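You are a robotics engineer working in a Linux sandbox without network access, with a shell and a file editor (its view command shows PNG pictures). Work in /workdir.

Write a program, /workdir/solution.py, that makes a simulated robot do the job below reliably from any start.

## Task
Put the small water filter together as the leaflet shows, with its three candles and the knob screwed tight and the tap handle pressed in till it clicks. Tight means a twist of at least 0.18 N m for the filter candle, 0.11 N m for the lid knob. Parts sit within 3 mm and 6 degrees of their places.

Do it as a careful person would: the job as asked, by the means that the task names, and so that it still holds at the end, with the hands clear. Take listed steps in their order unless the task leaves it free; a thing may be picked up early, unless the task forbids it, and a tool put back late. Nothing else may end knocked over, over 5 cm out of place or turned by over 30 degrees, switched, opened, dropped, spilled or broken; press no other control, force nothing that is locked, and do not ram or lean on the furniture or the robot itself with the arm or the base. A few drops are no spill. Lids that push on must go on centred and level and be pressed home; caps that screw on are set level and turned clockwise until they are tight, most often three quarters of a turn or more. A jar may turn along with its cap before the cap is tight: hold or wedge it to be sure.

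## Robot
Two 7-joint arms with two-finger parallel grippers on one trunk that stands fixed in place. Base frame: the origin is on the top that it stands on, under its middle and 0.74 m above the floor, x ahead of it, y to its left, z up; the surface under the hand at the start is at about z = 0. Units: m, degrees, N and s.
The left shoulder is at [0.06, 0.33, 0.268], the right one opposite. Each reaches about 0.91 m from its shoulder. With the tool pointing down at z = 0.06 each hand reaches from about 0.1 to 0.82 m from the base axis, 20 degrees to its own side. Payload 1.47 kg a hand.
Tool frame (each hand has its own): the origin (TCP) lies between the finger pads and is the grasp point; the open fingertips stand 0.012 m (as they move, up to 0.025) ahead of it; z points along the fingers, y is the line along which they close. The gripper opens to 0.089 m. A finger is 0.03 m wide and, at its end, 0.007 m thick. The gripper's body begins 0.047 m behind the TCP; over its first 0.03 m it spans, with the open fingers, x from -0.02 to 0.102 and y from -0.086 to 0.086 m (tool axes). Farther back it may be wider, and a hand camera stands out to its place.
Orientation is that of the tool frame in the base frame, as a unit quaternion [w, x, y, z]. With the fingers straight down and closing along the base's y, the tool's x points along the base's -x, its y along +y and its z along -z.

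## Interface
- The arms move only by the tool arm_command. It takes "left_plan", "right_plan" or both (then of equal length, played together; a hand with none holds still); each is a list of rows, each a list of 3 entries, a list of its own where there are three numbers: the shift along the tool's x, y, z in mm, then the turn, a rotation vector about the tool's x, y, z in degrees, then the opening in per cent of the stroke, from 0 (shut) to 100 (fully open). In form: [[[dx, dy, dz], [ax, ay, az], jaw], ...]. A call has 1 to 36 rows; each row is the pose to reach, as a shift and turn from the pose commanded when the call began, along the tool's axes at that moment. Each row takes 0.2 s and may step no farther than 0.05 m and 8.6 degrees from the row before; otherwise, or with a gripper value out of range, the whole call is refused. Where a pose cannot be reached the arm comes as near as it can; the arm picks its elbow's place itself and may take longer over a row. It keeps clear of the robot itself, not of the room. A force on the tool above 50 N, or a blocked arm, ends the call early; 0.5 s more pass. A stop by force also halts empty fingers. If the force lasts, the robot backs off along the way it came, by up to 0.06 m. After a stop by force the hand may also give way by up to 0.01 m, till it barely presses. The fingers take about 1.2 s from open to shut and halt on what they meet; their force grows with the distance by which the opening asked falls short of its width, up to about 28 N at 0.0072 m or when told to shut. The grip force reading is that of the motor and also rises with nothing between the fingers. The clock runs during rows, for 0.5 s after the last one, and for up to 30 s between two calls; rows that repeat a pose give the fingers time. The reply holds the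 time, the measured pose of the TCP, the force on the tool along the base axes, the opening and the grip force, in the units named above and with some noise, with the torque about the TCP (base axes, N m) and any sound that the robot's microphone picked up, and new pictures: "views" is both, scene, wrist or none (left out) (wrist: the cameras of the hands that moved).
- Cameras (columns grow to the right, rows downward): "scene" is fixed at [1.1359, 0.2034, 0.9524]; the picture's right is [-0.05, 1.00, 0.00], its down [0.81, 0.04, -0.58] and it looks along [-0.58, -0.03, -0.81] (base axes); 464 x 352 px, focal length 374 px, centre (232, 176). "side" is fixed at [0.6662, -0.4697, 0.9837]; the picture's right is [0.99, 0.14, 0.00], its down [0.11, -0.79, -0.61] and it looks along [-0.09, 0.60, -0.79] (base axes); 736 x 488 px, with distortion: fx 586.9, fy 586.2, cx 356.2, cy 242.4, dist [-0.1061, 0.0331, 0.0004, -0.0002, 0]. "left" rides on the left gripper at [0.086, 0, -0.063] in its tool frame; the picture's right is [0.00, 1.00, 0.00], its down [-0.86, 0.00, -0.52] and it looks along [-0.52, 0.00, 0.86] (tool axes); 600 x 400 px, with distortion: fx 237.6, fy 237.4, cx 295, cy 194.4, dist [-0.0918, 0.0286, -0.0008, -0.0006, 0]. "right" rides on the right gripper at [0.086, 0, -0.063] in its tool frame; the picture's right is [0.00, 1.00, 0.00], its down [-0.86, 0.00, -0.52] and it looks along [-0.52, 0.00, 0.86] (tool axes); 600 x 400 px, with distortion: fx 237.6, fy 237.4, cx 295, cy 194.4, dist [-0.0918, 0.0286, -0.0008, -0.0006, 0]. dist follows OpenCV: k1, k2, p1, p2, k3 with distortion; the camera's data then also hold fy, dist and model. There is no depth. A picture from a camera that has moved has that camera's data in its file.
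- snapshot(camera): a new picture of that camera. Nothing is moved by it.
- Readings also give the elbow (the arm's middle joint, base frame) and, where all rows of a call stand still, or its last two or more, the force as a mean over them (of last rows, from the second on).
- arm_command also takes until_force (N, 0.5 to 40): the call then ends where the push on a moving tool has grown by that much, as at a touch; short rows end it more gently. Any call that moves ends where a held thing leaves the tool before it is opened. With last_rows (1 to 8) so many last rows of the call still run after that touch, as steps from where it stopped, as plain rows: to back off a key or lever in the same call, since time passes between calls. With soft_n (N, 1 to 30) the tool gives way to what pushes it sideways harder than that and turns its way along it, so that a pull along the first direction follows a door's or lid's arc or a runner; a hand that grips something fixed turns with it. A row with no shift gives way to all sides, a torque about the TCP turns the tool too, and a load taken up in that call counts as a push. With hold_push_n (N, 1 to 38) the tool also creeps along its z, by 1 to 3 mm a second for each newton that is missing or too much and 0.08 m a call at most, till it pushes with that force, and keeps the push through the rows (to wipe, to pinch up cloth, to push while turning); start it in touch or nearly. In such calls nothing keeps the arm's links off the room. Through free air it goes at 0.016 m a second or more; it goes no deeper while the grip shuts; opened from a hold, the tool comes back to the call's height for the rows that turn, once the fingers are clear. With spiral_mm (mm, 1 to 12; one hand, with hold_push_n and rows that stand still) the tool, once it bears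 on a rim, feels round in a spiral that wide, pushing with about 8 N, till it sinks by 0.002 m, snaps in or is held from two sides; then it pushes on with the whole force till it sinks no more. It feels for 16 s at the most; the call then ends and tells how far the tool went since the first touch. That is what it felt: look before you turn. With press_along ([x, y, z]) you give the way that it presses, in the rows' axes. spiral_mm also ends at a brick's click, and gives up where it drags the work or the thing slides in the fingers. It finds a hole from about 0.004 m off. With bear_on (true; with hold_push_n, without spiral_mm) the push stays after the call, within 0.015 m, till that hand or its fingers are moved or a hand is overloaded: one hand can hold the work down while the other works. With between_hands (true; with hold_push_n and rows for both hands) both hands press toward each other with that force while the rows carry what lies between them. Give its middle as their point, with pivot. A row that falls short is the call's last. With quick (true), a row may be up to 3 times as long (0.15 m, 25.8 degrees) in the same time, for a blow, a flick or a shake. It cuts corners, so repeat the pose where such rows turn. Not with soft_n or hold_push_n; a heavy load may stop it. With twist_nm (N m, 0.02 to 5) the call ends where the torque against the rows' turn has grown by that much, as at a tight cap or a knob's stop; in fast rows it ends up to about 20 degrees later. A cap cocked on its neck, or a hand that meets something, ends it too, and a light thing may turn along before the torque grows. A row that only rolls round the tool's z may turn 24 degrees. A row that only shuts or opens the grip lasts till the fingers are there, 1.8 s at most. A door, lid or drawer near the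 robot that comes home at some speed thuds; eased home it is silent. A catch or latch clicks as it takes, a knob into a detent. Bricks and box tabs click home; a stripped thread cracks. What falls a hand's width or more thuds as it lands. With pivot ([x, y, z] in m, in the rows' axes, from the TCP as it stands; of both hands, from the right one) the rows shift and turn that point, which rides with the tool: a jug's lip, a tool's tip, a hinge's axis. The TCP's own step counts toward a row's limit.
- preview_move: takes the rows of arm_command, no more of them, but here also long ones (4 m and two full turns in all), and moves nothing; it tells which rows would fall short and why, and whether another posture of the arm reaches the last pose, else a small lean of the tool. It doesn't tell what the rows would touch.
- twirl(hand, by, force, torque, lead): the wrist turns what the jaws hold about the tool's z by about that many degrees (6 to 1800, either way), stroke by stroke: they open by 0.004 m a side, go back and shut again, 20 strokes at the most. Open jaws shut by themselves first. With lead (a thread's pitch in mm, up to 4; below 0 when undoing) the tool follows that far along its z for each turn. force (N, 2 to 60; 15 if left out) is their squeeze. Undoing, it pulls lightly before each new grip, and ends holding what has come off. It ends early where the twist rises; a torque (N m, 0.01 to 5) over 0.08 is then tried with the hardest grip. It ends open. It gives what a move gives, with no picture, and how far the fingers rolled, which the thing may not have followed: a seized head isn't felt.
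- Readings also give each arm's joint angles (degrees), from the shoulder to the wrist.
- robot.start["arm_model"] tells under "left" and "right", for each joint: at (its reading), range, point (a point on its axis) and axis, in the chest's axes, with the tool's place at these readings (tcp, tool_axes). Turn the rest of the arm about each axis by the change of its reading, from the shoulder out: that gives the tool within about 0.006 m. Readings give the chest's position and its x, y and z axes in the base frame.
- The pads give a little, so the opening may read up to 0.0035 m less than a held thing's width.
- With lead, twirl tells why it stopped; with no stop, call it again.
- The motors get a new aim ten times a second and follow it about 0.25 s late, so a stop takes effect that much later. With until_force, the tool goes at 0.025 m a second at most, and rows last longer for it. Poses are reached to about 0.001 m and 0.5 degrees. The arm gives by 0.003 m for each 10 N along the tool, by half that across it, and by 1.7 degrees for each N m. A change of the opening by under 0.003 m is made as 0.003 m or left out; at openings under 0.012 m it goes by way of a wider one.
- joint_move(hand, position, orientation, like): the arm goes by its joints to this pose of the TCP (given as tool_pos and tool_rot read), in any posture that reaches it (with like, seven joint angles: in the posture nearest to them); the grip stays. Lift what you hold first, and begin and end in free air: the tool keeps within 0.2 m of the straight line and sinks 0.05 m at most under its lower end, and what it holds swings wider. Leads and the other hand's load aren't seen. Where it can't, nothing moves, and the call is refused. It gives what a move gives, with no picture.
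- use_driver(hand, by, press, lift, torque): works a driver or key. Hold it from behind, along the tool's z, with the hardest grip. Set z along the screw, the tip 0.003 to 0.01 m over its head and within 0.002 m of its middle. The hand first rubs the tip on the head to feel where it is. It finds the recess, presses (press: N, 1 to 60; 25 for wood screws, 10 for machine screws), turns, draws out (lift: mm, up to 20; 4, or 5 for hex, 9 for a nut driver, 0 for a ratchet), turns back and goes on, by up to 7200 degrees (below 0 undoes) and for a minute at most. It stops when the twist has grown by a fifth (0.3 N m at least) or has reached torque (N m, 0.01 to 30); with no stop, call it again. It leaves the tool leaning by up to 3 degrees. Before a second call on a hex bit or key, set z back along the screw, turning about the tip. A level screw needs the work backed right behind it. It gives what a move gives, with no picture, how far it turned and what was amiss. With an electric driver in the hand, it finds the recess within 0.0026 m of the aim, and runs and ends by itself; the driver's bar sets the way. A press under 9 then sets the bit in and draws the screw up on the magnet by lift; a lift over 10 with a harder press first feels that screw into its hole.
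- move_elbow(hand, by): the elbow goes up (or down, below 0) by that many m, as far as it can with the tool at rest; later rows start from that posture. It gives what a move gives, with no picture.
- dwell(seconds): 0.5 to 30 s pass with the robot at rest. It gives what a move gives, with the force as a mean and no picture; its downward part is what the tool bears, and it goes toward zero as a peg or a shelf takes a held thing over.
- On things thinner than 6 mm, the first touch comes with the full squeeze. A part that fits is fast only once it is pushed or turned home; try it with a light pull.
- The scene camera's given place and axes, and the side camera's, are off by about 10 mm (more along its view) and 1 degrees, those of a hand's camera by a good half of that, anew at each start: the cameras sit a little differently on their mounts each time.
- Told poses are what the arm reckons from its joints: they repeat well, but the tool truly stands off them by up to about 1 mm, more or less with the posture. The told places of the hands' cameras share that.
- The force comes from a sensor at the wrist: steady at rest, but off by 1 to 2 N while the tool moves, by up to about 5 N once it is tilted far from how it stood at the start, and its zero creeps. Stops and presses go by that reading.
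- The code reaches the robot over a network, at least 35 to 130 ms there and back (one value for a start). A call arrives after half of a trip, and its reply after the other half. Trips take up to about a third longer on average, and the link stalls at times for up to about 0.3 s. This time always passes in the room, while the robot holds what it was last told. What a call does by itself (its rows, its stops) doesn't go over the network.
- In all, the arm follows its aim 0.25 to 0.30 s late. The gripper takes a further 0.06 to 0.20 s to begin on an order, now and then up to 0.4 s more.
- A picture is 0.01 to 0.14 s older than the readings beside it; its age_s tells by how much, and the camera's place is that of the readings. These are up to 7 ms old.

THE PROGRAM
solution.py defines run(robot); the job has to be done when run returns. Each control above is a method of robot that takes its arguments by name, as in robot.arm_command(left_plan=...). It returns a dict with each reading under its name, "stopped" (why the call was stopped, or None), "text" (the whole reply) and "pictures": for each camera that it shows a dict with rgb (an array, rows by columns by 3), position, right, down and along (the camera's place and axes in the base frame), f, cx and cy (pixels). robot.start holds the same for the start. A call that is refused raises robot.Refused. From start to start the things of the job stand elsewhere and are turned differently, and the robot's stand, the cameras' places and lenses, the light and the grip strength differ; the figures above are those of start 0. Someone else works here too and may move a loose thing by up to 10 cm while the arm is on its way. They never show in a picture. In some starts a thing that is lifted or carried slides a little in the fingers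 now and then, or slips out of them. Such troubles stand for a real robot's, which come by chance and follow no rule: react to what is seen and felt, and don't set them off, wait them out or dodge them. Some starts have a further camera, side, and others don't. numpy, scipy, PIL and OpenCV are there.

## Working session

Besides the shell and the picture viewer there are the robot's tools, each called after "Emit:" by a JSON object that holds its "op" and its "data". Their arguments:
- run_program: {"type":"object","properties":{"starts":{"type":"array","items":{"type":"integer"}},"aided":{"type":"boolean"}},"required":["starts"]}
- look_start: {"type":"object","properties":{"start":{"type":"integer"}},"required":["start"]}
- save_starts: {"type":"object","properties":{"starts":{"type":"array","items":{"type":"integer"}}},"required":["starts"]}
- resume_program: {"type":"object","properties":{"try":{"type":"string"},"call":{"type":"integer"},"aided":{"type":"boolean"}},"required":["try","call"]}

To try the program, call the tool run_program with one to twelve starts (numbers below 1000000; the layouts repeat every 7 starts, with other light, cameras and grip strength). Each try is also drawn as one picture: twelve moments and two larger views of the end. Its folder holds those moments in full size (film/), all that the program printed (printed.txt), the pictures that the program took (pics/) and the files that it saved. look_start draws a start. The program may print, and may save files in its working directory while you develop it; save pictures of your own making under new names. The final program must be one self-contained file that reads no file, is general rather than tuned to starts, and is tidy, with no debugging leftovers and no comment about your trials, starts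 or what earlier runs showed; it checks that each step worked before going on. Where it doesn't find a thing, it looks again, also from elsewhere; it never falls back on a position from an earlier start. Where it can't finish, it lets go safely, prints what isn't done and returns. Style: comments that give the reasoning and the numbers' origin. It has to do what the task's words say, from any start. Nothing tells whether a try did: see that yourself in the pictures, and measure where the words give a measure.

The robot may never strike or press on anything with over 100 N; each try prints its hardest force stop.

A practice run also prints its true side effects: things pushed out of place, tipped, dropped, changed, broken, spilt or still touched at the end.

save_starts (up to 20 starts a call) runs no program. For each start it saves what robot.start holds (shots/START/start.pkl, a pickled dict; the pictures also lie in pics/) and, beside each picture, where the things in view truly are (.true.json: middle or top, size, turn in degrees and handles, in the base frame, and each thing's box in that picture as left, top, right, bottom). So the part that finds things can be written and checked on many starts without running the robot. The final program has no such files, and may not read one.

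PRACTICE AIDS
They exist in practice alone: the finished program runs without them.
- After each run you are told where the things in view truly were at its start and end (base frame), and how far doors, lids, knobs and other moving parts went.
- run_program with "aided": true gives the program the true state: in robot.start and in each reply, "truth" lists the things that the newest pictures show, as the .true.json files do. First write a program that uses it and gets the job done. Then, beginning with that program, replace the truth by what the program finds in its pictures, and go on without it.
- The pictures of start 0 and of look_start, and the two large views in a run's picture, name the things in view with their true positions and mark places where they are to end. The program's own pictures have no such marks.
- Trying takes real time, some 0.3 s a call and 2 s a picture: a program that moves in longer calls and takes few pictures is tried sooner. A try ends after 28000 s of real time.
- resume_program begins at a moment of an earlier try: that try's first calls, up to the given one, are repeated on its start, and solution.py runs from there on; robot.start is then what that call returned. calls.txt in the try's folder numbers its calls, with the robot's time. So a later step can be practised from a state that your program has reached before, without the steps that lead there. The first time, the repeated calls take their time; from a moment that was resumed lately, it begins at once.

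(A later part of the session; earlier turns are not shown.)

```bash
cd /workdir; cat src/a_core.py
```

```text
import contextlib
import itertools
import math

import cv2
import numpy as np
from scipy import ndimage
from scipy.optimize import least_squares, minimize
from scipy.spatial.transform import Rotation

MM = 1e-3
UP = np.array([0.0, 0.0, 1.0])


class Trouble(Exception):
    """A step did not go as it should. The job looks again and repeats the step."""


# ---------------------------------------------------------------------------------------------
# Geometry. Lengths are in metres and angles in degrees, in the base frame.
# ---------------------------------------------------------------------------------------------

def unit(angle):
    return np.array([math.cos(math.radians(angle)), math.sin(math.radians(angle))])


def bearing(vector):
    return math.degrees(math.atan2(vector[1], vector[0]))


def wrap(angle, period=360.0):
    return (angle + period / 2) % period - period / 2


def point(xy, z):
    return np.array([xy[0], xy[1], z], float)


def norm(vector):
    return float(np.linalg.norm(vector))


def turn(axis, angle):
    return Rotation.from_rotvec(np.radians(angle) * np.asarray(axis, float)).as_matrix()


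def tool_axes(yaw, lean=0.0):
    """Fingers down and the camera's side toward yaw; lean tips the fingers toward that side."""
    c, s = unit(yaw)
    return np.array([[c, s, 0], [s, -c, 0], [0, 0, -1.0]]) @ turn([0, 1, 0], lean)


def leans(rot):
    return rot[2, 2] > -0.95


def erect(rot):
    """The upright hand with the same yaw, in place of one that leans far."""
    return tool_axes(bearing(rot[:, 1]) + 90) if leans(rot) else rot


def fingertip(opening):
    """How far the fingertips stand ahead of the TCP: they swing on links 55 mm long."""
    return math.sqrt(0.055 ** 2 - (opening / 2 - 0.0089) ** 2) - 0.030


# ---------------------------------------------------------------------------------------------
# The arms
# ---------------------------------------------------------------------------------------------

STROKE = 0.0888         # the gripper's full opening
SHOULDER_Z = 0.268
UPPER_ARM = (0.293, 0.0525)     # along the link and across it, from robot.start["arm_model"]
FOREARM = (0.3425, 0.0775)
HAND = (0.246, 0.076)           # from the wrist to the TCP, along the tool and across it
ROLL_LIMIT = 168.0      # the last joint ends at 175 degrees; driven past it, the elbow swings out
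LINK_RADII = np.array([0.05, 0.055, 0.065, 0.1, 0.1, 0.09, 0.08])   # see Arm.posture; the wrist's motor stands far out


class Posture:
    """angles: of the joints. spare: how much reach is left. links: points along the hand and the forearm."""

    def __init__(self, angles, spare, links):
        self.angles, self.spare, self.links, self.roll = angles, spare, links, angles[6]
        self.possible = spare > 0.012 and abs(self.roll) < ROLL_LIMIT and angles[3] < 172 and -85 < angles[5] < 165


class Arm:
    """One arm. Its elbow is kept up, in the upright plane through shoulder and hand."""

    def __init__(self, robot, side, readings):
        self.robot, self.side, self.readings = robot, side, readings
        self.sign = 1 if side == "right" else -1
        self.shoulder = np.array(robot.start["arm_model"][side]["point"][0][:2])
        self.jaw = self.opening
        self.goal = (self.pos, self.rot)

    def read(self, name):
        return self.readings[f"{self.side}_{name}"]

    @property
    def pos(self):
        return np.array(self.read("tool_pos"), float)

    @property
    def rot(self):
        w, x, y, z = self.read("tool_rot")
        return Rotation.from_quat([x, y, z, w]).as_matrix()

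    @property
    def yaw(self):
        return wrap(bearing(self.rot[:, 1]) + 90)

    @property
    def opening(self):
        return self.read("opening")

    @property
    def force(self):
        return np.array(self.read("force"), float)

    @property
    def moment(self):
        return np.array(self.read("moment"), float)

    @property
    def roll_left(self):
        """How far the wrist can still roll clockwise."""
        return ROLL_LIMIT - self.sign * self.read("joint angles")[6]

    def holds(self, width, play=2.5 * MM):
        """Whether the fingers have stopped on something that wide. The pads give a little."""
        return abs(self.opening - width) < play and self.opening > self.jaw + 0.6 * MM

    def outward(self, xy):
        return bearing(np.asarray(xy)[:2] - self.shoulder)

    def posture(self, pos, rot):
        """The elbow-up posture for a pose.

        The wrist lies somewhere on a circle round the tool's axis. It is where the wrist's hinge
        comes square to the forearm, with the forearm rolled least."""
        fingers = rot[:, 2]
        behind = pos - HAND[0] * fingers
        first = np.cross(fingers, point(unit(self.outward(behind) + 90), 0))
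        around = np.radians(np.arange(-180, 180, 3))[:, None]
        offset = (np.cos(around) * first + np.sin(around) * np.cross(fingers, first)) / norm(first)
        wrist, hinge = behind - HAND[1] * offset, np.cross(offset, fingers)
        (x, y), rise = (wrist[:, :2] - self.shoulder).T, wrist[:, 2] - SHOULDER_Z
        swing, out = np.arctan2(y, x), np.hypot(x, y)
        a, b, span = norm(UPPER_ARM), norm(FOREARM), np.hypot(out, rise)
        d, bend_a, bend_b = np.clip(span, 0.1, a + b - 1e-4), *np.radians([bearing(UPPER_ARM), bearing(FOREARM)])
        lift = np.arctan2(out, rise) - np.arccos((a * a + d * d - b * b) / (2 * a * d)) - bend_a
        elbow = np.arccos((a * a + b * b - d * d) / (2 * a * b)) - bend_a - bend_b
        forearm = np.stack([np.sin(elbow - lift) * np.cos(swing), np.sin(elbow - lift) * np.sin(swing), -np.cos(elbow - lift)], 1)
        level = np.stack([-np.sin(swing), np.cos(swing), 0 * swing], 1)
        twist = np.arctan2((np.cross(level, hinge) * forearm).sum(1), (level * hinge).sum(1))
        k = np.argmin(3 * abs((forearm * hinge).sum(1)) + abs(twist))
        pitch = math.atan2(forearm[k] @ offset[k], forearm[k] @ fingers)
        roll = math.atan2(-offset[k] @ rot[:, 1], offset[k] @ rot[:, 0])
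        angles = np.degrees([self.sign * swing[k], lift[k], 0, math.pi - elbow[k], self.sign * twist[k], pitch, self.sign * roll])
        links = [pos - back * fingers for back in (0.13, 0.19, 0.25)] + [wrist[k] - back * forearm[k] for back in (0, 0.08, 0.16, 0.24)]
        return Posture(angles, a + b - span[k], np.array(links))

    def call(self, name, **args):
        reply = getattr(self.robot, name)(**args)
        self.readings.update(reply)
        if reply.get("heard"):
            self.readings["sounds"].append(reply["heard"])
        return reply

    def play(self, rows, **options):
        """Send (shift in m, turn in degrees) rows in the tool's axes; return why they stopped."""
        plan = [[(np.asarray(shift) / MM).tolist(), np.asarray(rotation, float).tolist(),
                 min(100.0, 100 * self.jaw / STROKE)] for shift, rotation in rows]
        stopped = self.call("arm_command", **{self.side + "_plan": plan}, views="none", **options)["stopped"]
        if stopped and "as was asked" not in stopped and "amount asked" not in stopped and "it sank" not in stopped:
            raise Trouble(stopped)
        return stopped

    def move(self, pos, rot=None, jaw=None, step=0.035, **options):
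        """A straight line from the measured pose, so that earlier tracking errors don't add up."""
        self.goal = (np.array(pos, float), self.goal[1] if rot is None else rot)
        self.jaw = self.jaw if jaw is None else jaw
        shift = self.rot.T @ (self.goal[0] - self.pos)
        rotation = Rotation.from_matrix(self.rot.T @ self.goal[1]).as_rotvec(degrees=True)
        count = min(36, max(1, math.ceil(max(norm(shift) / step, norm(rotation) / 7))))
        return self.play([(shift * k / count, rotation * k / count) for k in range(1, count + 1)], **options)

    def to_height(self, z, **options):
        return self.move(point(self.goal[0], z), **options)

    def settle(self):
        """Joint friction leaves the tool up to a millimetre off: measure at rest and correct."""
        self.call("dwell", seconds=0.5)
        for _ in range(2):
            tilt = Rotation.from_matrix(self.rot.T @ self.goal[1]).as_rotvec(degrees=True)
            if norm(self.goal[0] - self.pos) < 0.4 * MM and norm(tilt[:2]) < 0.3:
                break
            self.move(self.goal[0])
        if norm(self.goal[0] - self.pos) > 3 * MM or (self.rot * self.goal[1]).sum() < 1 + 2 * math.cos(math.radians(3)):
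            raise Trouble("the hand does not get to its place")

    def travel(self, pos, rot, bound_for=None):
        """By the joints, into the posture that suits the place it is bound for after that.

        Between two elbow-up postures the hand stays level and arches upward."""
        x, y, z, w = Rotation.from_matrix(rot).as_quat()
        self.goal = (np.array(pos, float), rot)
        stopped = self.call("joint_move", hand=self.side, position=self.goal[0].tolist(),
                            orientation=[float(v) for v in (w, x, y, z)],
                            like=self.posture(pos if bound_for is None else bound_for, rot).angles.tolist())["stopped"]
        if stopped:
            raise Trouble(stopped)

    def grip(self, width):
        self.jaw = width
        self.play([(np.zeros(3), np.zeros(3))])

    def press(self, force):
        """Creep straight down until the tool bears with that force."""
        self.play([(np.zeros(3), np.zeros(3))] * 3, hold_push_n=force, press_along=(-self.rot[2]).tolist())

    def sink(self, force):
        """Press on for as long as the tool keeps sinking."""
        for _ in range(5):
            before = self.pos[2]
            self.press(force)
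            if before - self.pos[2] < 0.7 * MM or self.force[2] > force - 1.5:
                break

    def ease(self):
        """Take the load off. Under a press the arm gives by about 0.5 mm a newton."""
        self.play([(self.rot[2] * 0.5 * MM * max(0.0, self.force[2] - 1), np.zeros(3))])

    def bear(self, force):
        """Change the downward push to that force by position, so that the arm stays stiff.

        A pressing arm also shoves outward; drawing in by 0.15 mm a newton and giving way to what
        is left over keeps the push upright."""
        more = force - self.force[2]
        aside = 0.2 * self.force[:2] - 0.12 * more * unit(self.outward(self.pos))
        self.play([(self.rot.T @ point(aside, -0.5 * more) * MM, np.zeros(3))] * 2)

    def roll(self, angle, step, about=None, **options):
        """Turn clockwise, seen from above, about the upright line through the TCP or another point."""
        count, down = math.ceil(abs(angle) / step), -self.rot[2]
        arm = np.zeros(3) if about is None else self.rot.T @ (self.pos - about)
        if about is None:
            down = np.array([0.0, 0.0, 1.0])    # only a pure roll may take long steps
        angles = angle * np.arange(1, count + 1) / count
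        self.goal = (self.goal[0], turn(UP, -angle) @ self.goal[1])
        return self.play([(turn(down, a) @ arm - arm, a * down) for a in angles], **options)
```

```bash
cd /workdir; cat src/b_vision.py
```

```text
# ---------------------------------------------------------------------------------------------
# Pictures of the left hand camera
# ---------------------------------------------------------------------------------------------

CAMERA_AT = (0.086, 0.063)      # ahead of the TCP along the tool's x, and above it
FINGER_ROW = 225                # below this picture row the fingers may be in view


class Eye:
    """What has to be learnt about the camera: its true mounting, and the table's colour in it."""

    def __init__(self, picture, arm):
        # The pictures' told places lie some 2 mm off those that the told tool poses imply. It is the
        # tool that has to meet the things, so the camera is placed from the tool's pose.
        self.place = arm.rot.T @ (picture["position"] - arm.pos)
        self.axes = Rotation.from_matrix(arm.rot.T @ np.stack([picture[k] for k in ("right", "down", "along")], 1)).as_matrix()
        self.mount = np.zeros(6)    # shift along the camera's own axes, and turn about them in radians
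        self.table = np.ones(3)

    def learn_table(self, pictures):
        """The table is the one large surface that is greener than it is red."""
        pixels = np.concatenate([cv2.blur(p["rgb"], (5, 5))[:FINGER_ROW:4, ::4].reshape(-1, 3) for p in pictures])
        pixels = pixels[pixels[:, 1] > 40].astype(float)
        redness = np.log((pixels[:, 0] + 3) / (pixels[:, 1] + 3))
        split = np.percentile(redness, [15, 85]).mean()
        self.table = np.median(pixels[redness < split], axis=0)


def ramp(value, low, high):
    return np.clip((value - low) / (high - low), 0, 1)


class View:
    """One picture, with layers that tell its colours apart, measured against the table's colour."""

    def __init__(self, picture, eye, gap=0.0):
        """gap: the width of the strip between the fingers that is to be used too."""
        self.picture, self.eye, self.gap = picture, eye, gap
        self.tool_pos, self.tool_rot = picture["tool"]
        rgb = cv2.GaussianBlur(picture["rgb"].astype(np.float32), (0, 0), 0.8)
        r, g, b = np.moveaxis((rgb + 3) / (eye.table + 3).astype(np.float32), -1, 0)
        red, blue, light = np.log(r / g), np.log(b / g), np.log(g)
        # Against the table, grey things have a log red of 0.2 and black ones a log light of -1.5;
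        # seals have a red of 1.2; hard blue plastic has a blue of 0.55, the clear chamber one of 0.08.
        plain = ramp(red, 0.7, 0.5) * ramp(blue, 0.35, 0.25)
        black = ramp(light, -0.9, -1.2) * plain
        tint = ramp(blue - red, 0.05, 0.11) * ramp(blue, 0.35, 0.25)
        grey = ramp(red, 0.06, 0.12) * plain
        self.layers = {
            "table": ramp(red, 0.12, 0.06) * ramp(blue - red, 0.11, 0.05) * (1 - black),
            "grey": np.maximum(grey, black), "pale": grey * (1 - black), "black": black, "tint": tint,
            "dull": np.maximum(grey, ramp(light, -0.7, -1.0) * plain), "red": ramp(red, 0.5, 0.8), "blue": ramp(blue, 0.25, 0.4),
            "spot": grey * ramp(light - cv2.blur(light, (25, 25)), 0.1, 0.25),
            # Edges are traced in layers that mix linearly, so that blur doesn't move them.
            # "warm" and "cold" vanish on the table whatever the shadows on it.
            "warm": (r - g) * 4, "cold": (b - r) * 3, "light": g, "dark": -g}

    @property
    def pos(self):
        return self.tool_pos + self.tool_rot @ (self.eye.place + self.eye.axes @ self.eye.mount[:3])

    @property
    def rot(self):
        return self.tool_rot @ self.eye.axes @ Rotation.from_rotvec(self.eye.mount[3:]).as_matrix()

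    def project(self, points):
        p = self.picture
        q = (points - self.pos) @ self.rot
        depth = np.maximum(q[..., 2], 1e-3)
        x, y = np.clip(q[..., 0] / depth, -2, 2), np.clip(q[..., 1] / depth, -2, 2)
        k1, k2, p1, p2, k3 = p.get("dist", np.zeros(5))
        s = x * x + y * y
        gain = 1 + s * (k1 + s * (k2 + s * k3))
        return np.stack([p["cx"] + p["f"] * (x * gain + 2 * p1 * x * y + p2 * (s + 2 * x * x)),
                         p["cy"] + p.get("fy", p["f"]) * (y * gain + p1 * (s + 2 * y * y) + 2 * p2 * x * y)], -1)

    def shows(self, pixels):
        u, v = pixels[..., 0], pixels[..., 1]
        rows, columns = self.picture["rgb"].shape[:2]
        clear = v < FINGER_ROW
        if self.gap:
            tips = self.project(self.tool_pos + np.array([(0, side * self.gap / 2, 0.025) for side in (-1, 1)]) @ self.tool_rot.T)
            clear = clear | (u > tips[0, 0]) & (u < tips[1, 0])
        return clear & (u > 2) & (u < columns - 3) & (v > 2) & (v < rows - 3)

    def sample(self, layer, pixels):
        return ndimage.map_coordinates(self.layers[layer], [pixels[..., 1], pixels[..., 0]], order=1, mode="nearest")


# ---------------------------------------------------------------------------------------------
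# Finding things roughly: all pictures are laid on level planes, where a thing's colours
# coincide only at its true place and height.
# ---------------------------------------------------------------------------------------------

CELL = 3 * MM
GRID = np.stack(np.meshgrid(np.arange(0.0, 0.95, CELL), np.arange(-0.45, 0.72, CELL), indexing="ij"), -1)


class Survey:
    def __init__(self, views):
        self.views, self.planes = views, {}

    def plane(self, layer, z):
        """The layer's weighted sum over all views on the plane at height z, and the weights."""
        if z not in self.planes:
            self.planes[z] = []
            for view in self.views:
                points = np.dstack([GRID, np.full(GRID.shape[:2], z)])
                pixels = view.project(points).astype(np.float32)
                rays = points - view.pos
                steep = -rays[..., 2] / np.linalg.norm(rays, axis=-1)
                # Slanting looks count for little: in them tall things hide their neighbours.
                self.planes[z].append((pixels, (view.shows(pixels) * ramp(steep, 0.45, 1) ** 2).astype(np.float32)))
        total = sum(weight * cv2.remap(view.layers[layer], pixels, None, cv2.INTER_LINEAR)
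                    for view, (pixels, weight) in zip(self.views, self.planes[z]))
        return total, sum(weight for _, weight in self.planes[z])

    def share(self, layer, inner, outer, z):
        """For every cell: how much of the ring around it, at height z, is of that colour."""
        steps = np.arange(-math.ceil(outer / CELL), math.ceil(outer / CELL) + 1) * CELL
        radius = np.hypot(*np.meshgrid(steps, steps))
        ring = ((radius >= inner) & (radius <= outer)).astype(np.float32)
        total, weight = (cv2.filter2D(m, -1, ring / ring.sum(), borderType=cv2.BORDER_CONSTANT)
                         for m in self.plane(layer, z))
        return total / (weight + 0.02)

    def score(self, marks, foot=0.0):
        """marks: (colour, inner radius, outer radius, height, share), lengths in mm.

        The share is what to expect of that colour; one below 0 is what rules the place out."""
        return np.prod([np.clip(self.share(layer, inner * MM, outer * MM, foot + z * MM) / share + (share < 0), 0, 1)
                        for layer, inner, outer, z, share in marks], axis=0)


def cells_within(xy, radius):
    return np.linalg.norm(GRID - xy, axis=-1) < radius


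def peak(score):
    """The best cell's score, and the middle of the cells around it that are nearly as good."""
    best = np.unravel_index(np.argmax(score), score.shape)
    weight = np.clip(score - 0.85 * score[best], 0, None) * cells_within(GRID[best], 0.012) + 1e-12
    return float(score[best]), (GRID * weight[..., None]).sum((0, 1)) / weight.sum()


# ---------------------------------------------------------------------------------------------
# Measuring things finely: known edges are traced in the pictures and the pose is fitted to them.
# A pose is x, y, z (of the thing's foot), its yaw, and its tilts about x and y.
# ---------------------------------------------------------------------------------------------

X, Y, Z, YAW, TILT_X, TILT_Y = range(6)


class Edge:
    """Points of an edge with level outward normals. The layer is higher inside than outside.

    Where the wall below the edge faces the camera, the outline is that wall's foot, `wall` lower."""

    def __init__(self, points, normals, layer, wall=0.0):
        self.points, self.normals, self.layer, self.wall = np.array(points), np.array(normals), layer, wall


def circle(radius, z, layer, wall=0.0, centre=(0, 0), hole=False, arc=(0, 360)):
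    """Lengths in mm. A hole's layer is higher outside its edge."""
    angles = np.radians(np.linspace(*arc, max(12, round(radius * (arc[1] - arc[0]) / 360 * 0.8)), endpoint=False))
    normals = np.stack([np.cos(angles), np.sin(angles), 0 * angles], 1)
    return Edge((point(centre, z) + radius * normals) * MM, -normals if hole else normals, layer,
                wall and wall * MM)


def polygon(corners, z, layer, wall=0.0, along=(0.25, 0.42, 0.58, 0.75)):
    corners = np.array(corners, float)
    sides = list(zip(corners, np.roll(corners, -1, axis=0)))
    return Edge([point(a + (b - a) * t, z) * MM for a, b in sides for t in along],
                [point(unit(bearing(b - a) - 90), 0) for a, b in sides for _ in along], layer, wall and wall * MM)


def pose_axes(pose):
    return turn([1, 0, 0], pose[TILT_X]) @ turn([0, 1, 0], pose[TILT_Y]) @ turn(UP, pose[YAW])


def place(view, edge, pose):
    """The points of an edge that this view can see: in the thing's frame, in the room, and their normals."""
    axes = pose_axes(pose)
    points, normals = edge.points.copy(), edge.normals @ axes.T
    facing = ((view.pos - pose[:3] - points @ axes.T) * normals).sum(1) > 0
    if edge.wall is None:
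        points, normals = points[~facing], normals[~facing]
    else:
        points[facing, 2] -= edge.wall
    return points, pose[:3] + points @ axes.T, normals


def contrast(views, outline, pose, shifts=np.zeros((1, 3))):
    """For each shift of the pose: how much the layers fall off across the outline."""
    total = np.zeros(len(shifts))
    for view in views:
        for edge in outline:
            _, world, normals = place(view, edge, pose)
            for gap in (1.2 * MM, 2.5 * MM):
                inner, outer = (view.project(world + shifts[:, None] + side * normals) for side in (-gap, gap))
                drop = np.clip(view.sample(edge.layer, inner) - view.sample(edge.layer, outer), -0.6, 0.6)
                total += (drop * view.shows(inner) * view.shows(outer)).sum(1) / max(len(world), len(edge.points) / 3)
    return total


def trace(view, edge, pose, reach):
    """Where the edge truly runs in the picture, looking up to `reach` to either side of it.

    Returns the model's points, the pixels found for them, the metres along the normal that a
    step in the picture stands for, and how many points were in view."""
    points, world, normals = place(view, edge, pose)
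    tangents = np.cross(pose_axes(pose)[:, 2], normals)
    step, span = 0.2 * MM, 5
    offsets = np.arange(-round(reach / step) - span, round(reach / step) + span + 1) * step
    strip = (world[:, None, None] + offsets[:, None, None] * normals[:, None, None]
             + np.array([-1, 0, 1])[:, None] * MM * tangents[:, None, None])
    pixels = view.project(strip)
    seen = view.shows(pixels).all((1, 2))
    profile = view.sample(edge.layer, pixels).mean(2)
    drop = profile[:, :-2 * span] - profile[:, 2 * span:]
    offsets = offsets[span:-span]
    best = np.argmax(drop * np.exp(-0.4 * (offsets / reach) ** 2), axis=1)
    rows = np.arange(len(best))
    found = seen & (best > 0) & (best < len(offsets) - 1) & (drop[rows, best] > 0.06)
    # The middle of the slope's top part is steadier than its highest sample.
    top = np.clip(drop - 0.6 * drop[rows, best][:, None], 0, None) * (abs(offsets - offsets[best][:, None]) < 1.5 * MM)
    offset = (top * offsets).sum(1) / (top.sum(1) + 1e-9)
    at = view.project(world + offset[:, None] * normals)
    run = view.project(world + offset[:, None] * normals + MM * tangents) - at
    across = np.stack([run[:, 1], -run[:, 0]], 1)
    gauge = ((view.project(world + (offset[:, None] + MM) * normals) - at) * across).sum(1)
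    return points[found], at[found], across[found] * (MM / gauge[found])[:, None], int(seen.sum())


def fit(views, things, free, reaches=(6, 3, 2), eye=None):
    """Fit the `free` entries of the poses of things = [(edges, pose)], and the eye's mounting if given.

    Returns the poses and, for each, the least share of any edge's points that lie on the model."""
    poses = np.array([pose for _, pose in things], float)
    edges = [(k, edge) for k, (outline, _) in enumerate(things) for edge in outline]
    free, scale = list(free), np.array([MM, MM, MM, 1, 1, 1])
    for reach in reaches:
        traces = [(n, k, view, *trace(view, edge, poses[k], reach * MM))
                  for n, (k, edge) in enumerate(edges) for view in views]
        first, mount = poses.copy(), eye and eye.mount.copy()

        def misses(x):
            # Blur and bevels make an edge seem a little wider or narrower all round: x[n] allows for it.
            shifts = x[len(edges):len(edges) + len(things) * len(free)].reshape(len(things), -1)
            poses[:, free] = first[:, free] + shifts * scale[free]
            if eye:
                eye.mount = mount + x[-6:] * np.repeat([MM, 0.005], 3)
            frames = [pose_axes(pose).T for pose in poses]
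            return [((view.project(poses[k, :3] + points @ frames[k]) - at) * gauge).sum(1) / MM + x[n]
                    for n, k, view, points, at, gauge, _ in traces]

        count = len(edges) + len(things) * len(free) + (6 if eye else 0)
        pull = np.where(np.arange(count) < len(edges), 2.0, 0.01)
        x = least_squares(lambda x: np.concatenate(misses(x) + [pull * x]), np.zeros(count),
                          loss="cauchy", f_scale=reach / 8, max_nfev=30).x
        result = misses(x)
    hits, seen = np.zeros(len(edges)), np.zeros(len(edges))
    for (n, *_, in_view), miss in zip(traces, result):
        hits[n] += (abs(miss) < 0.7).sum() * (abs(x[n]) < 2.2)
        seen[n] += in_view
    shares = hits / np.maximum(seen, 6)
    return poses, [min(s for (k, _), s in zip(edges, shares) if k == thing) for thing in range(len(things))]


def measure(views, outline, pose, free=(X, Y), slack=0.0, period=None):
    """Fit one thing that may be `slack` off the given pose (twice that in height), and turned anyhow if a period is given."""
    pose = np.array(pose, float)
    steps = [np.arange(-far, far + MM, 2 * MM) if axis in free else [0] for axis, far in ((X, slack), (Y, slack), (Z, 2 * slack))]
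    shifts = np.array([(x, y, z) for x in steps[X] for y in steps[Y] for z in steps[Z]])
    yaws = np.arange(0, period, 4) if period else [pose[YAW]]
    table = np.array([contrast(views, outline, [*pose[:3], yaw, *pose[4:]], shifts) for yaw in yaws])
    row, column = np.unravel_index(np.argmax(table), table.shape)
    pose[:3], pose[YAW] = pose[:3] + shifts[column], yaws[row]
    poses, shares = fit(views, [(outline, pose)], free, (4, 2.5, 2))
    return poses[0], shares[0]
```

```bash
cd /workdir; cat src/c_parts.py src/c2_fallen.py
```

```text
# ---------------------------------------------------------------------------------------------
# The parts. Their sizes, in mm, were measured in calibrated pictures.
# ---------------------------------------------------------------------------------------------

TAP_OUT = 117.5     # from the tank's axis to the tap's bore
STUD_OUT = 36       # from the plate's middle to each of its three studs
STUDS = [STUD_OUT * unit(angle) for angle in (0, 120, 240)]
HEXAGON = [14 * unit(angle) for angle in range(-30, 330, 60)]


class Grip:
    """tip: the fingertips' height above the part's foot. width: the part's there. opening: the
    fingers' on their way there. yaws: the tool's, counted from the part's."""

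    def __init__(self, tip, width, opening, yaws=range(0, 360, 10)):
        self.tip, self.width, self.opening, self.yaws = tip * MM, width * MM, opening * MM, yaws


class Kind:
    """radius, height: its bulk. marks: see Survey.score. outline: its edges. grips: the best first.
    period: the turn after which it looks the same, if its yaw matters. neck: above which height it is how slim."""

    def __init__(self, name, radius, height, marks, outline, grips=(), period=None, neck=None):
        self.name, self.radius, self.height = name, radius * MM, height * MM
        self.marks, self.outline, self.grips, self.period = marks, outline, grips, period
        self.posts = np.array([(radius, neck[0]), (neck[1], height)] if neck else [(radius, height)]) * MM


TANK = Kind("tank", 72, 135, [("grey", 0, 66, 135, 1), ("grey", 58, 68, 135, 1), ("table", 77, 86, 135, 0.8)],
            [circle(72, 135, "warm")])
CHAMBER = Kind("chamber", 67.5, 115, [("tint", 60, 66, 15, 0.75), ("tint", 60, 66, 100, 0.75), ("table", 72, 80, 100, 0.5)],
               [circle(67.5, 115, "cold", 115)], [Grip(95, 4.8, 24)])
STRAINER = Kind("strainer", 70, 24, [("grey", 0, 66, 24, 1), ("pale", 0, 45, 8, 0.9), ("table", 76, 85, 24, 0.9)],
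                [circle(70, 24, "warm", None)], [Grip(8, 14, 32)])
GASKET = Kind("gasket", 67, 9, [("black", 61, 66, 8, 0.8), ("black", 0, 50, 8, -1)],
              [circle(67, 9, "dark", None), circle(59.5, 9, "dark", 9, hole=True)], [Grip(3, 8.8, 22)])
PLATE = Kind("plate", 72, 34, [("pale", 0, 66, 24, 1), ("spot", 31, 41, 24, 0.15), ("table", 77, 86, 24, 0.9)],
             [circle(72, 30, "warm")] + [circle(6, 30, "light", None, stud) for stud in STUDS],
             [Grip(17.5, 14, 30, range(0, 360, 60))], 120)      # the fingers pass between the studs
LID = Kind("lid", 72, 44, [("pale", 0, 69, 8, 1), ("spot", 25, 60, 8, -0.15), ("table", 77, 86, 8, 0.9)],
           [circle(72, 12, "warm", 3)], [Grip(21.5, 17.5, 36)], neck=(17, 9))
CARTRIDGE = Kind("cartridge", 32, 97, [("grey", 0, 29, 35, 1), ("pale", 0, 5, 86, 1), ("table", 40, 48, 24, 0.8)],
                 [circle(32, 35, "warm", None)], [Grip(70, 14, 36)], neck=(35, 7))
CANDLE = Kind("candle", 20, 86, [("blue", 0, 10, 86, 1), ("pale", 0, 12, 35, 0.5), ("table", 27, 34, 86, 0.5)],
              [circle(20, 72, "warm", None), polygon(HEXAGON, 86, "cold", None)], [Grip(48, 38.4, 54)], 60, (72, 14))
SEAL = Kind("seal", 15, 8, [("red", 7, 13, 8, 1), ("table", 21, 27, 0, 0.8)],
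            [circle(15, 8, "warm", 8)], [Grip(1.7, 28.5, 44)])
KNOB = Kind("knob", 17, 22, [("black", 0, 13, 15, 1), ("table", 24, 30, 15, 0.7)],
            [circle(16.7, 22, "dark", 22)], [Grip(6.5, 33.5, 48)])
HANDLE = Kind("handle", 19, 36, [("blue", 0, 6, 24, 1), ("table", 23, 29, 24, 0.8)],
              [polygon([(19, -5), (19, 5), (-19, 5), (-19, -5)], 36, "cold", 16, (0.08, 0.14, 0.2, 0.8, 0.86, 0.92))],
              [Grip(25, 38, 47, (90, 270)), Grip(25, 10, 20, (0, 180))], 180)

TAP = circle(11.3, 62, "dark", None, (TAP_OUT, 0), arc=(-130, 140))
STUD = circle(6, 0, "light", None)
STEM = circle(7, 97, "light", None)
HANDLE_IN_TAP = polygon([(TAP_OUT + 5, -19), (TAP_OUT + 5, 19), (TAP_OUT - 5, 19), (TAP_OUT - 5, -19)], 82, "cold", 16,
                        (0.08, 0.14, 0.2, 0.8, 0.86, 0.92))


class Part:
    def __init__(self, kind, pose):
        self.kind, self.pose = kind, np.array(pose, float)

    @property
    def xy(self):
        return self.pose[:2].copy()

    @property
    def top(self):
        return self.pose[Z] + self.kind.height

    @property
    def posts(self):
        return [(*self.xy, radius, self.pose[Z] + top) for radius, top in self.kind.posts]


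def identify(survey, kind, others, foot=0.0, allowed=True):
    """The likeliest place for such a part, off the other parts, where its edges are found too."""
    score = survey.score(kind.marks, foot) * allowed
    for other in others:
        score[cells_within(other.xy, other.kind.radius + 0.7 * kind.radius)] = 0
    best, found = 0.58, None
    for _ in range(4):
        value, xy = peak(score)
        if value <= best:
            break
        score[cells_within(xy, max(0.02, kind.radius / 2))] = 0
        top = point(xy, foot + kind.height)
        views = sorted((view for view in survey.views if view.shows(view.project(top))),
                       key=lambda view: norm(view.pos[:2] - xy))[:3]
        pose, share = measure(views, kind.outline, [*xy, foot, 0, 0, 0], (X, Y, YAW), 6 * MM, kind.period)
        if value * (0.6 + 0.4 * share) > best:
            best, found = value * (0.6 + 0.4 * share), Part(kind, pose if share > 0.6 else [*xy, *pose[2:]])
    return found


def tap_direction(survey, xy):
    """The tap is the one black thing that stands out from the tank's wall, 40 to 60 mm up."""
    angles = np.arange(0, 360, 2)
    black = 0
    for out, z in ((92, 0.04), (TAP_OUT, 0.05)):
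        cells = (xy + out * MM * np.array([unit(angle) for angle in angles]) - GRID[0, 0]) / CELL
        black = black + ndimage.map_coordinates(survey.share("black", 0, 0.007, z), cells.T, order=1)
    return angles[np.argmax(ndimage.gaussian_filter1d(black, 1, mode="wrap"))]


LEAFLET = (0.42, 0.193, 0.265)      # its width, and how far its top edge lies behind and above its foot


def find_leaflet(survey):
    """The middle of the leaflet's foot and the way it leans: paper on its slope, table before and beside it.

    The floor is as pale as the paper: only the table beside the leaflet tells it from the table's edge."""
    width, depth, height = LEAFLET
    table = survey.share("table", 0, 0.012, 0)
    marks = [(table, a * width, -0.02) for a in (-0.45, -0.25, 0, 0.25, 0.45)]
    marks += [(table, a * (width / 2 + 0.025), back) for a in (-1, 1) for back in (0, 0.025, 0.05)]
    for z in (0.024, 0.086):
        paper = survey.share("pale", 0, 0.012, z)
        marks += [(paper, a * width, z * depth / height) for a in (-0.46, -0.25, 0, 0.25, 0.46)]
    best = (0, None, None)
    for lean in range(0, 360, 3):
        score = sum(ndimage.shift(layer, np.round(-(unit(lean - 90) * along + unit(lean) * back) / CELL), order=0)
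                    for layer, along, back in marks) / len(marks)
        best = max(best, (*peak(score), lean), key=lambda entry: entry[0])
    return best


# ---------------------------------------------------------------------------------------------
# Parts that have fallen over. They may lie anyhow, so their whole silhouettes are matched.
# ---------------------------------------------------------------------------------------------

def drum(radius, low, high, layer):
    return np.array([point(radius * unit(angle), z) for angle in range(0, 360, 30) for z in (low, high)]) * MM, layer


def tube(inner, outer, height, layer):
    return [(np.array([point(radius * unit(angle + step), z) for radius in (inner, outer) for step in (0, 30)
                       for z in (0, height)]) * MM, layer) for angle in range(0, 360, 30)]


class Shape:
    """pieces: convex solids and their colours. middle: the height of its bulk. rests: the tilts at
    which it can lie still. marks: as in Survey.score, but true however it lies.

    holds: where the pads' middle goes (across and along its axis), its width there and the opening.
    slant: a tilt from which it surely drops back onto its foot."""

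    def __init__(self, pieces, middle, rests, marks, holds, slant):
        self.middle, self.rests, self.marks, self.slant = middle * MM, rests, marks, slant
        self.pieces = [(points - self.middle * UP, layer) for points, layer in pieces]
        self.points = np.vstack([points for points, _ in self.pieces])
        self.holds = [(np.array([0, y, z - middle]) * MM, Grip(0, width, opening)) for y, z, width, opening in holds]

    def height(self, axes):
        """Of its middle, when it touches the table."""
        return -(self.points @ axes[2]).min()


BAR = np.array([(x, y, z) for x in (-5, 5) for y in (-19, 19) for z in (20, 36)]) * MM, "blue"
SHAPES = {
    CHAMBER: Shape(tube(64, 67.5, 115, "tint"), 57.5, (90,), [("tint", 0, 66, 67, 0.6), ("table", 90, 105, 67, 0.5)],
                   [(-64.5, 110, 7, 28), (64.5, 110, 7, 28)], 4),
    GASKET: Shape(tube(60, 68, 9, "black"), 4.5, (8, 15), [("black", 55, 71, 20, 0.4), ("black", 0, 45, 20, -1)],
                  [(-63, 15, 8.8, 22), (63, 15, 8.8, 22)], 4),
    PLATE: Shape([drum(68, 0, 9, "grey"), drum(73, 9, 30, "grey")], 17, (10,), PLATE.marks, [(0, 30, 14, 24)], 4),
    LID: Shape([drum(57, 0, 9, "grey"), drum(73, 9, 12, "grey")], 9, (10,), LID.marks, [(0, 33, 17.5, 32)], 4),
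    STRAINER: Shape([drum(63, 0, 20, "grey"), drum(71, 20, 24, "grey")], 12, (10,), STRAINER.marks, [(0, 20, 14, 30)], 4),
    CARTRIDGE: Shape([drum(32, 0, 35, "grey"), drum(7, 35, 97, "grey")], 17.5, (90, 112),
                     [("grey", 0, 18, 32, 1), ("table", 45, 60, 32, 0.6)], [(0, 75, 14, 28)], 10),
    CANDLE: Shape([drum(20, 0, 14, "blue"), drum(20, 14, 72, "pale"), drum(13, 72, 86, "blue")], 43, (90,),
                  [("pale", 0, 14, 25, 1), ("blue", 30, 42, 25, 0.2)], [(0, 55, 39, 50), (0, 35, 39, 50), (0, 92, 26, 36)], 4),
    SEAL: Shape([drum(15, 0, 8, "red")], 4, (42, 90), [("red", 0, 12, 12, 0.6)], [(0, 4, 27, 40)], 35),
    KNOB: Shape([drum(8.5, 0, 7, "dull"), drum(17, 7, 20, "dull"), drum(15, 20, 22, "dull")], 14, (39, 84, 180),
                [("black", 0, 14, 15, 0.7), ("table", 24, 30, 15, 0.6)], [(0, 15, 33, 45)], 10),
    HANDLE: Shape([drum(5.5, 0, 16, "blue"), drum(10.5, 16, 20, "blue"), BAR], 24, (110, 180),
                  [("blue", 0, 9, 12, 1), ("table", 26, 32, 12, 0.6)], [(0, 29, 38, 48), (0, 36, 38, 48)], 3)}
LEVELS = (0.0, 0.012, 0.024)    # the table, the lid or the plate's floor, and the strainer's rim


class Lying:
    """A part whose axis may be tilted toward a heading."""

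    def __init__(self, kind, middle, heading, tilt):
        self.kind, self.shape, self.middle = kind, SHAPES[kind], np.array(middle, float)
        self.heading, self.tilt = heading + 180 * (wrap(tilt) < 0), abs(wrap(tilt))
        self.xy, self.axes = self.middle[:2], turn(UP, self.heading) @ turn([0, 1, 0], self.tilt)
        self.foot = self.middle - self.shape.middle * self.axes[:, 2]

    @property
    def top(self):
        return self.middle[2] + self.shape.height(-self.axes)

    @property
    def posts(self):
        inset = min(self.kind.radius, self.kind.height / 2)
        return [(*(self.foot + along * self.axes[:, 2])[:2], self.kind.radius, self.top)
                for along in np.linspace(inset, self.kind.height - inset, 4)]

    def readings(self):
        """The ways to think of it: either end may be its top, and on its foot or its head it has no heading."""
        if self.kind in (CHAMBER, SEAL) and self.tilt > 60:
            return [self, Lying(self.kind, self.middle, self.heading + 180, 180 - self.tilt)]
        if not 15 < self.tilt < 165 and self.kind.radius < 0.06 or self.tilt == 0:
            step = {HANDLE: 180, PLATE: 60}.get(self.kind, 20)
            return [Lying(self.kind, self.middle, self.heading + side, 180 * (self.tilt > 90)) for side in range(0, 360, step)]
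        return [self]


RING = 10       # pixels round a silhouette that should not have its colour
INSET = 0.8     # pixels by which a painted silhouette comes out wider than the patch in a picture


def likeness(views, part):
    """How well the part's silhouettes and the patches of its colours cover each other, from 0 to 1."""
    pieces = [(part.middle + points @ part.axes.T, layer) for points, layer in part.shape.pieces]
    layers = sorted({layer for _, layer in pieces})
    scores = []
    for view in views:
        pieces.sort(key=lambda piece: -norm(piece[0].mean(0) - view.pos))
        pixels = view.project(np.vstack([points for points, _ in pieces]))
        low = np.clip(pixels.min(0) - RING, 0, None).astype(int)
        high = np.minimum(pixels.max(0) + RING, (view.picture["rgb"].shape[1], FINGER_ROW)).astype(int)
        if (high - low).min() < RING + 4:
            return 0.0
        window = np.s_[low[1]:high[1], low[0]:high[0]]
        paint, first = np.zeros((high - low)[::-1], np.uint8), 0
        for points, layer in pieces:
            corners = pixels[first:first + len(points)] - low
            spokes = corners - corners.mean(0)
            corners -= INSET * spokes / (np.linalg.norm(spokes, axis=1, keepdims=True) + 1e-9)
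            hull = cv2.convexHull(np.round(corners * 16).astype(np.int32))
            cv2.fillConvexPoly(paint, hull, 1 + layers.index(layer), cv2.LINE_8, 4)
            first += len(points)
        around = cv2.dilate(paint, np.ones((2 * RING + 1,) * 2, np.uint8)) * (paint == 0)
        hit, spill = (np.array([view.layers[layer][window][area == 1 + n].sum() for n, layer in enumerate(layers)])
                      for area in (paint, around))
        size = np.bincount(paint.ravel(), minlength=1 + len(layers))[1:]
        scores.append(np.sqrt(hit / (size + spill + 1)).mean() ** 2)       # each of its colours has to be there
    return float(np.mean(scores))


def climb(score, start, steps, tries):
    simplex = start + np.vstack([np.zeros(len(steps)), np.diag(steps)])
    best = minimize(lambda x: -score(x), start, method="Nelder-Mead", options=dict(initial_simplex=simplex, maxfev=tries))
    return -best.fun, best.x


def find_lie(views, kind, xy):
    """How a part near xy stands or lies: the likeness, and the part."""
    shape, found = SHAPES[kind], []
    for tilt, level in [(0, level) for level in LEVELS] + [(tilt, 0) for tilt in shape.rests]:
        z = level + shape.height(turn([0, 1, 0], tilt))

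        def resting(x):
            return likeness(views, Lying(kind, point(x, z), x[2], tilt))

        def leaning(x):     # on a neighbour it may lie a little otherwise
            return likeness(views, Lying(kind, x[:3], *x[3:])) - 0.001 * abs(x[4] - tilt) - 2 * abs(x[2] - z) - level

        seeds = [[*xy, heading] for heading in range(0, 360 if tilt else 180, 45)]
        _, (x, y, heading) = max((climb(resting, np.array(seed), (5 * MM, 5 * MM, 20), 40) for seed in seeds), key=lambda best: best[0])
        found.append(climb(leaning, np.array([x, y, z, heading, tilt]), (2 * MM, 2 * MM, 4 * MM, 8, 6), 150))
    value, pose = max(found, key=lambda best: best[0])
    LOG("lie", kind.name, [(round(float(p[4])), round(float(v), 2)) for v, p in found], pose[:3] * 1000, pose[3:])
    return value, Lying(kind, pose[:3], *pose[3:])


def find_stray(survey, kind, allowed):
    """The likeliest place for a part that has been moved or has fallen, if it is in sight."""
    score, best, found = np.maximum(survey.score(SHAPES[kind].marks), survey.score(kind.marks)) * allowed, 0.35, None
    for _ in range(5):
        value, xy = peak(score)
        if value < 0.8 * best:
            break
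        score[cells_within(xy, max(0.025, kind.radius))] = 0
        views = sorted((view for view in survey.views if view.shows(view.project(point(xy, SHAPES[kind].middle)))),
                       key=lambda view: norm(view.pos[:2] - xy))[:4]
        LOG("stray", kind.name, round(value, 2), xy * 1000, len(views))
        if len(views) > 1:
            like, part = find_lie(views, kind, xy)
            like *= 0.7 + 0.3 * value
            if like > best and allowed[cells_within(part.xy, CELL)].any():
                best, found = like, part
    return found
```

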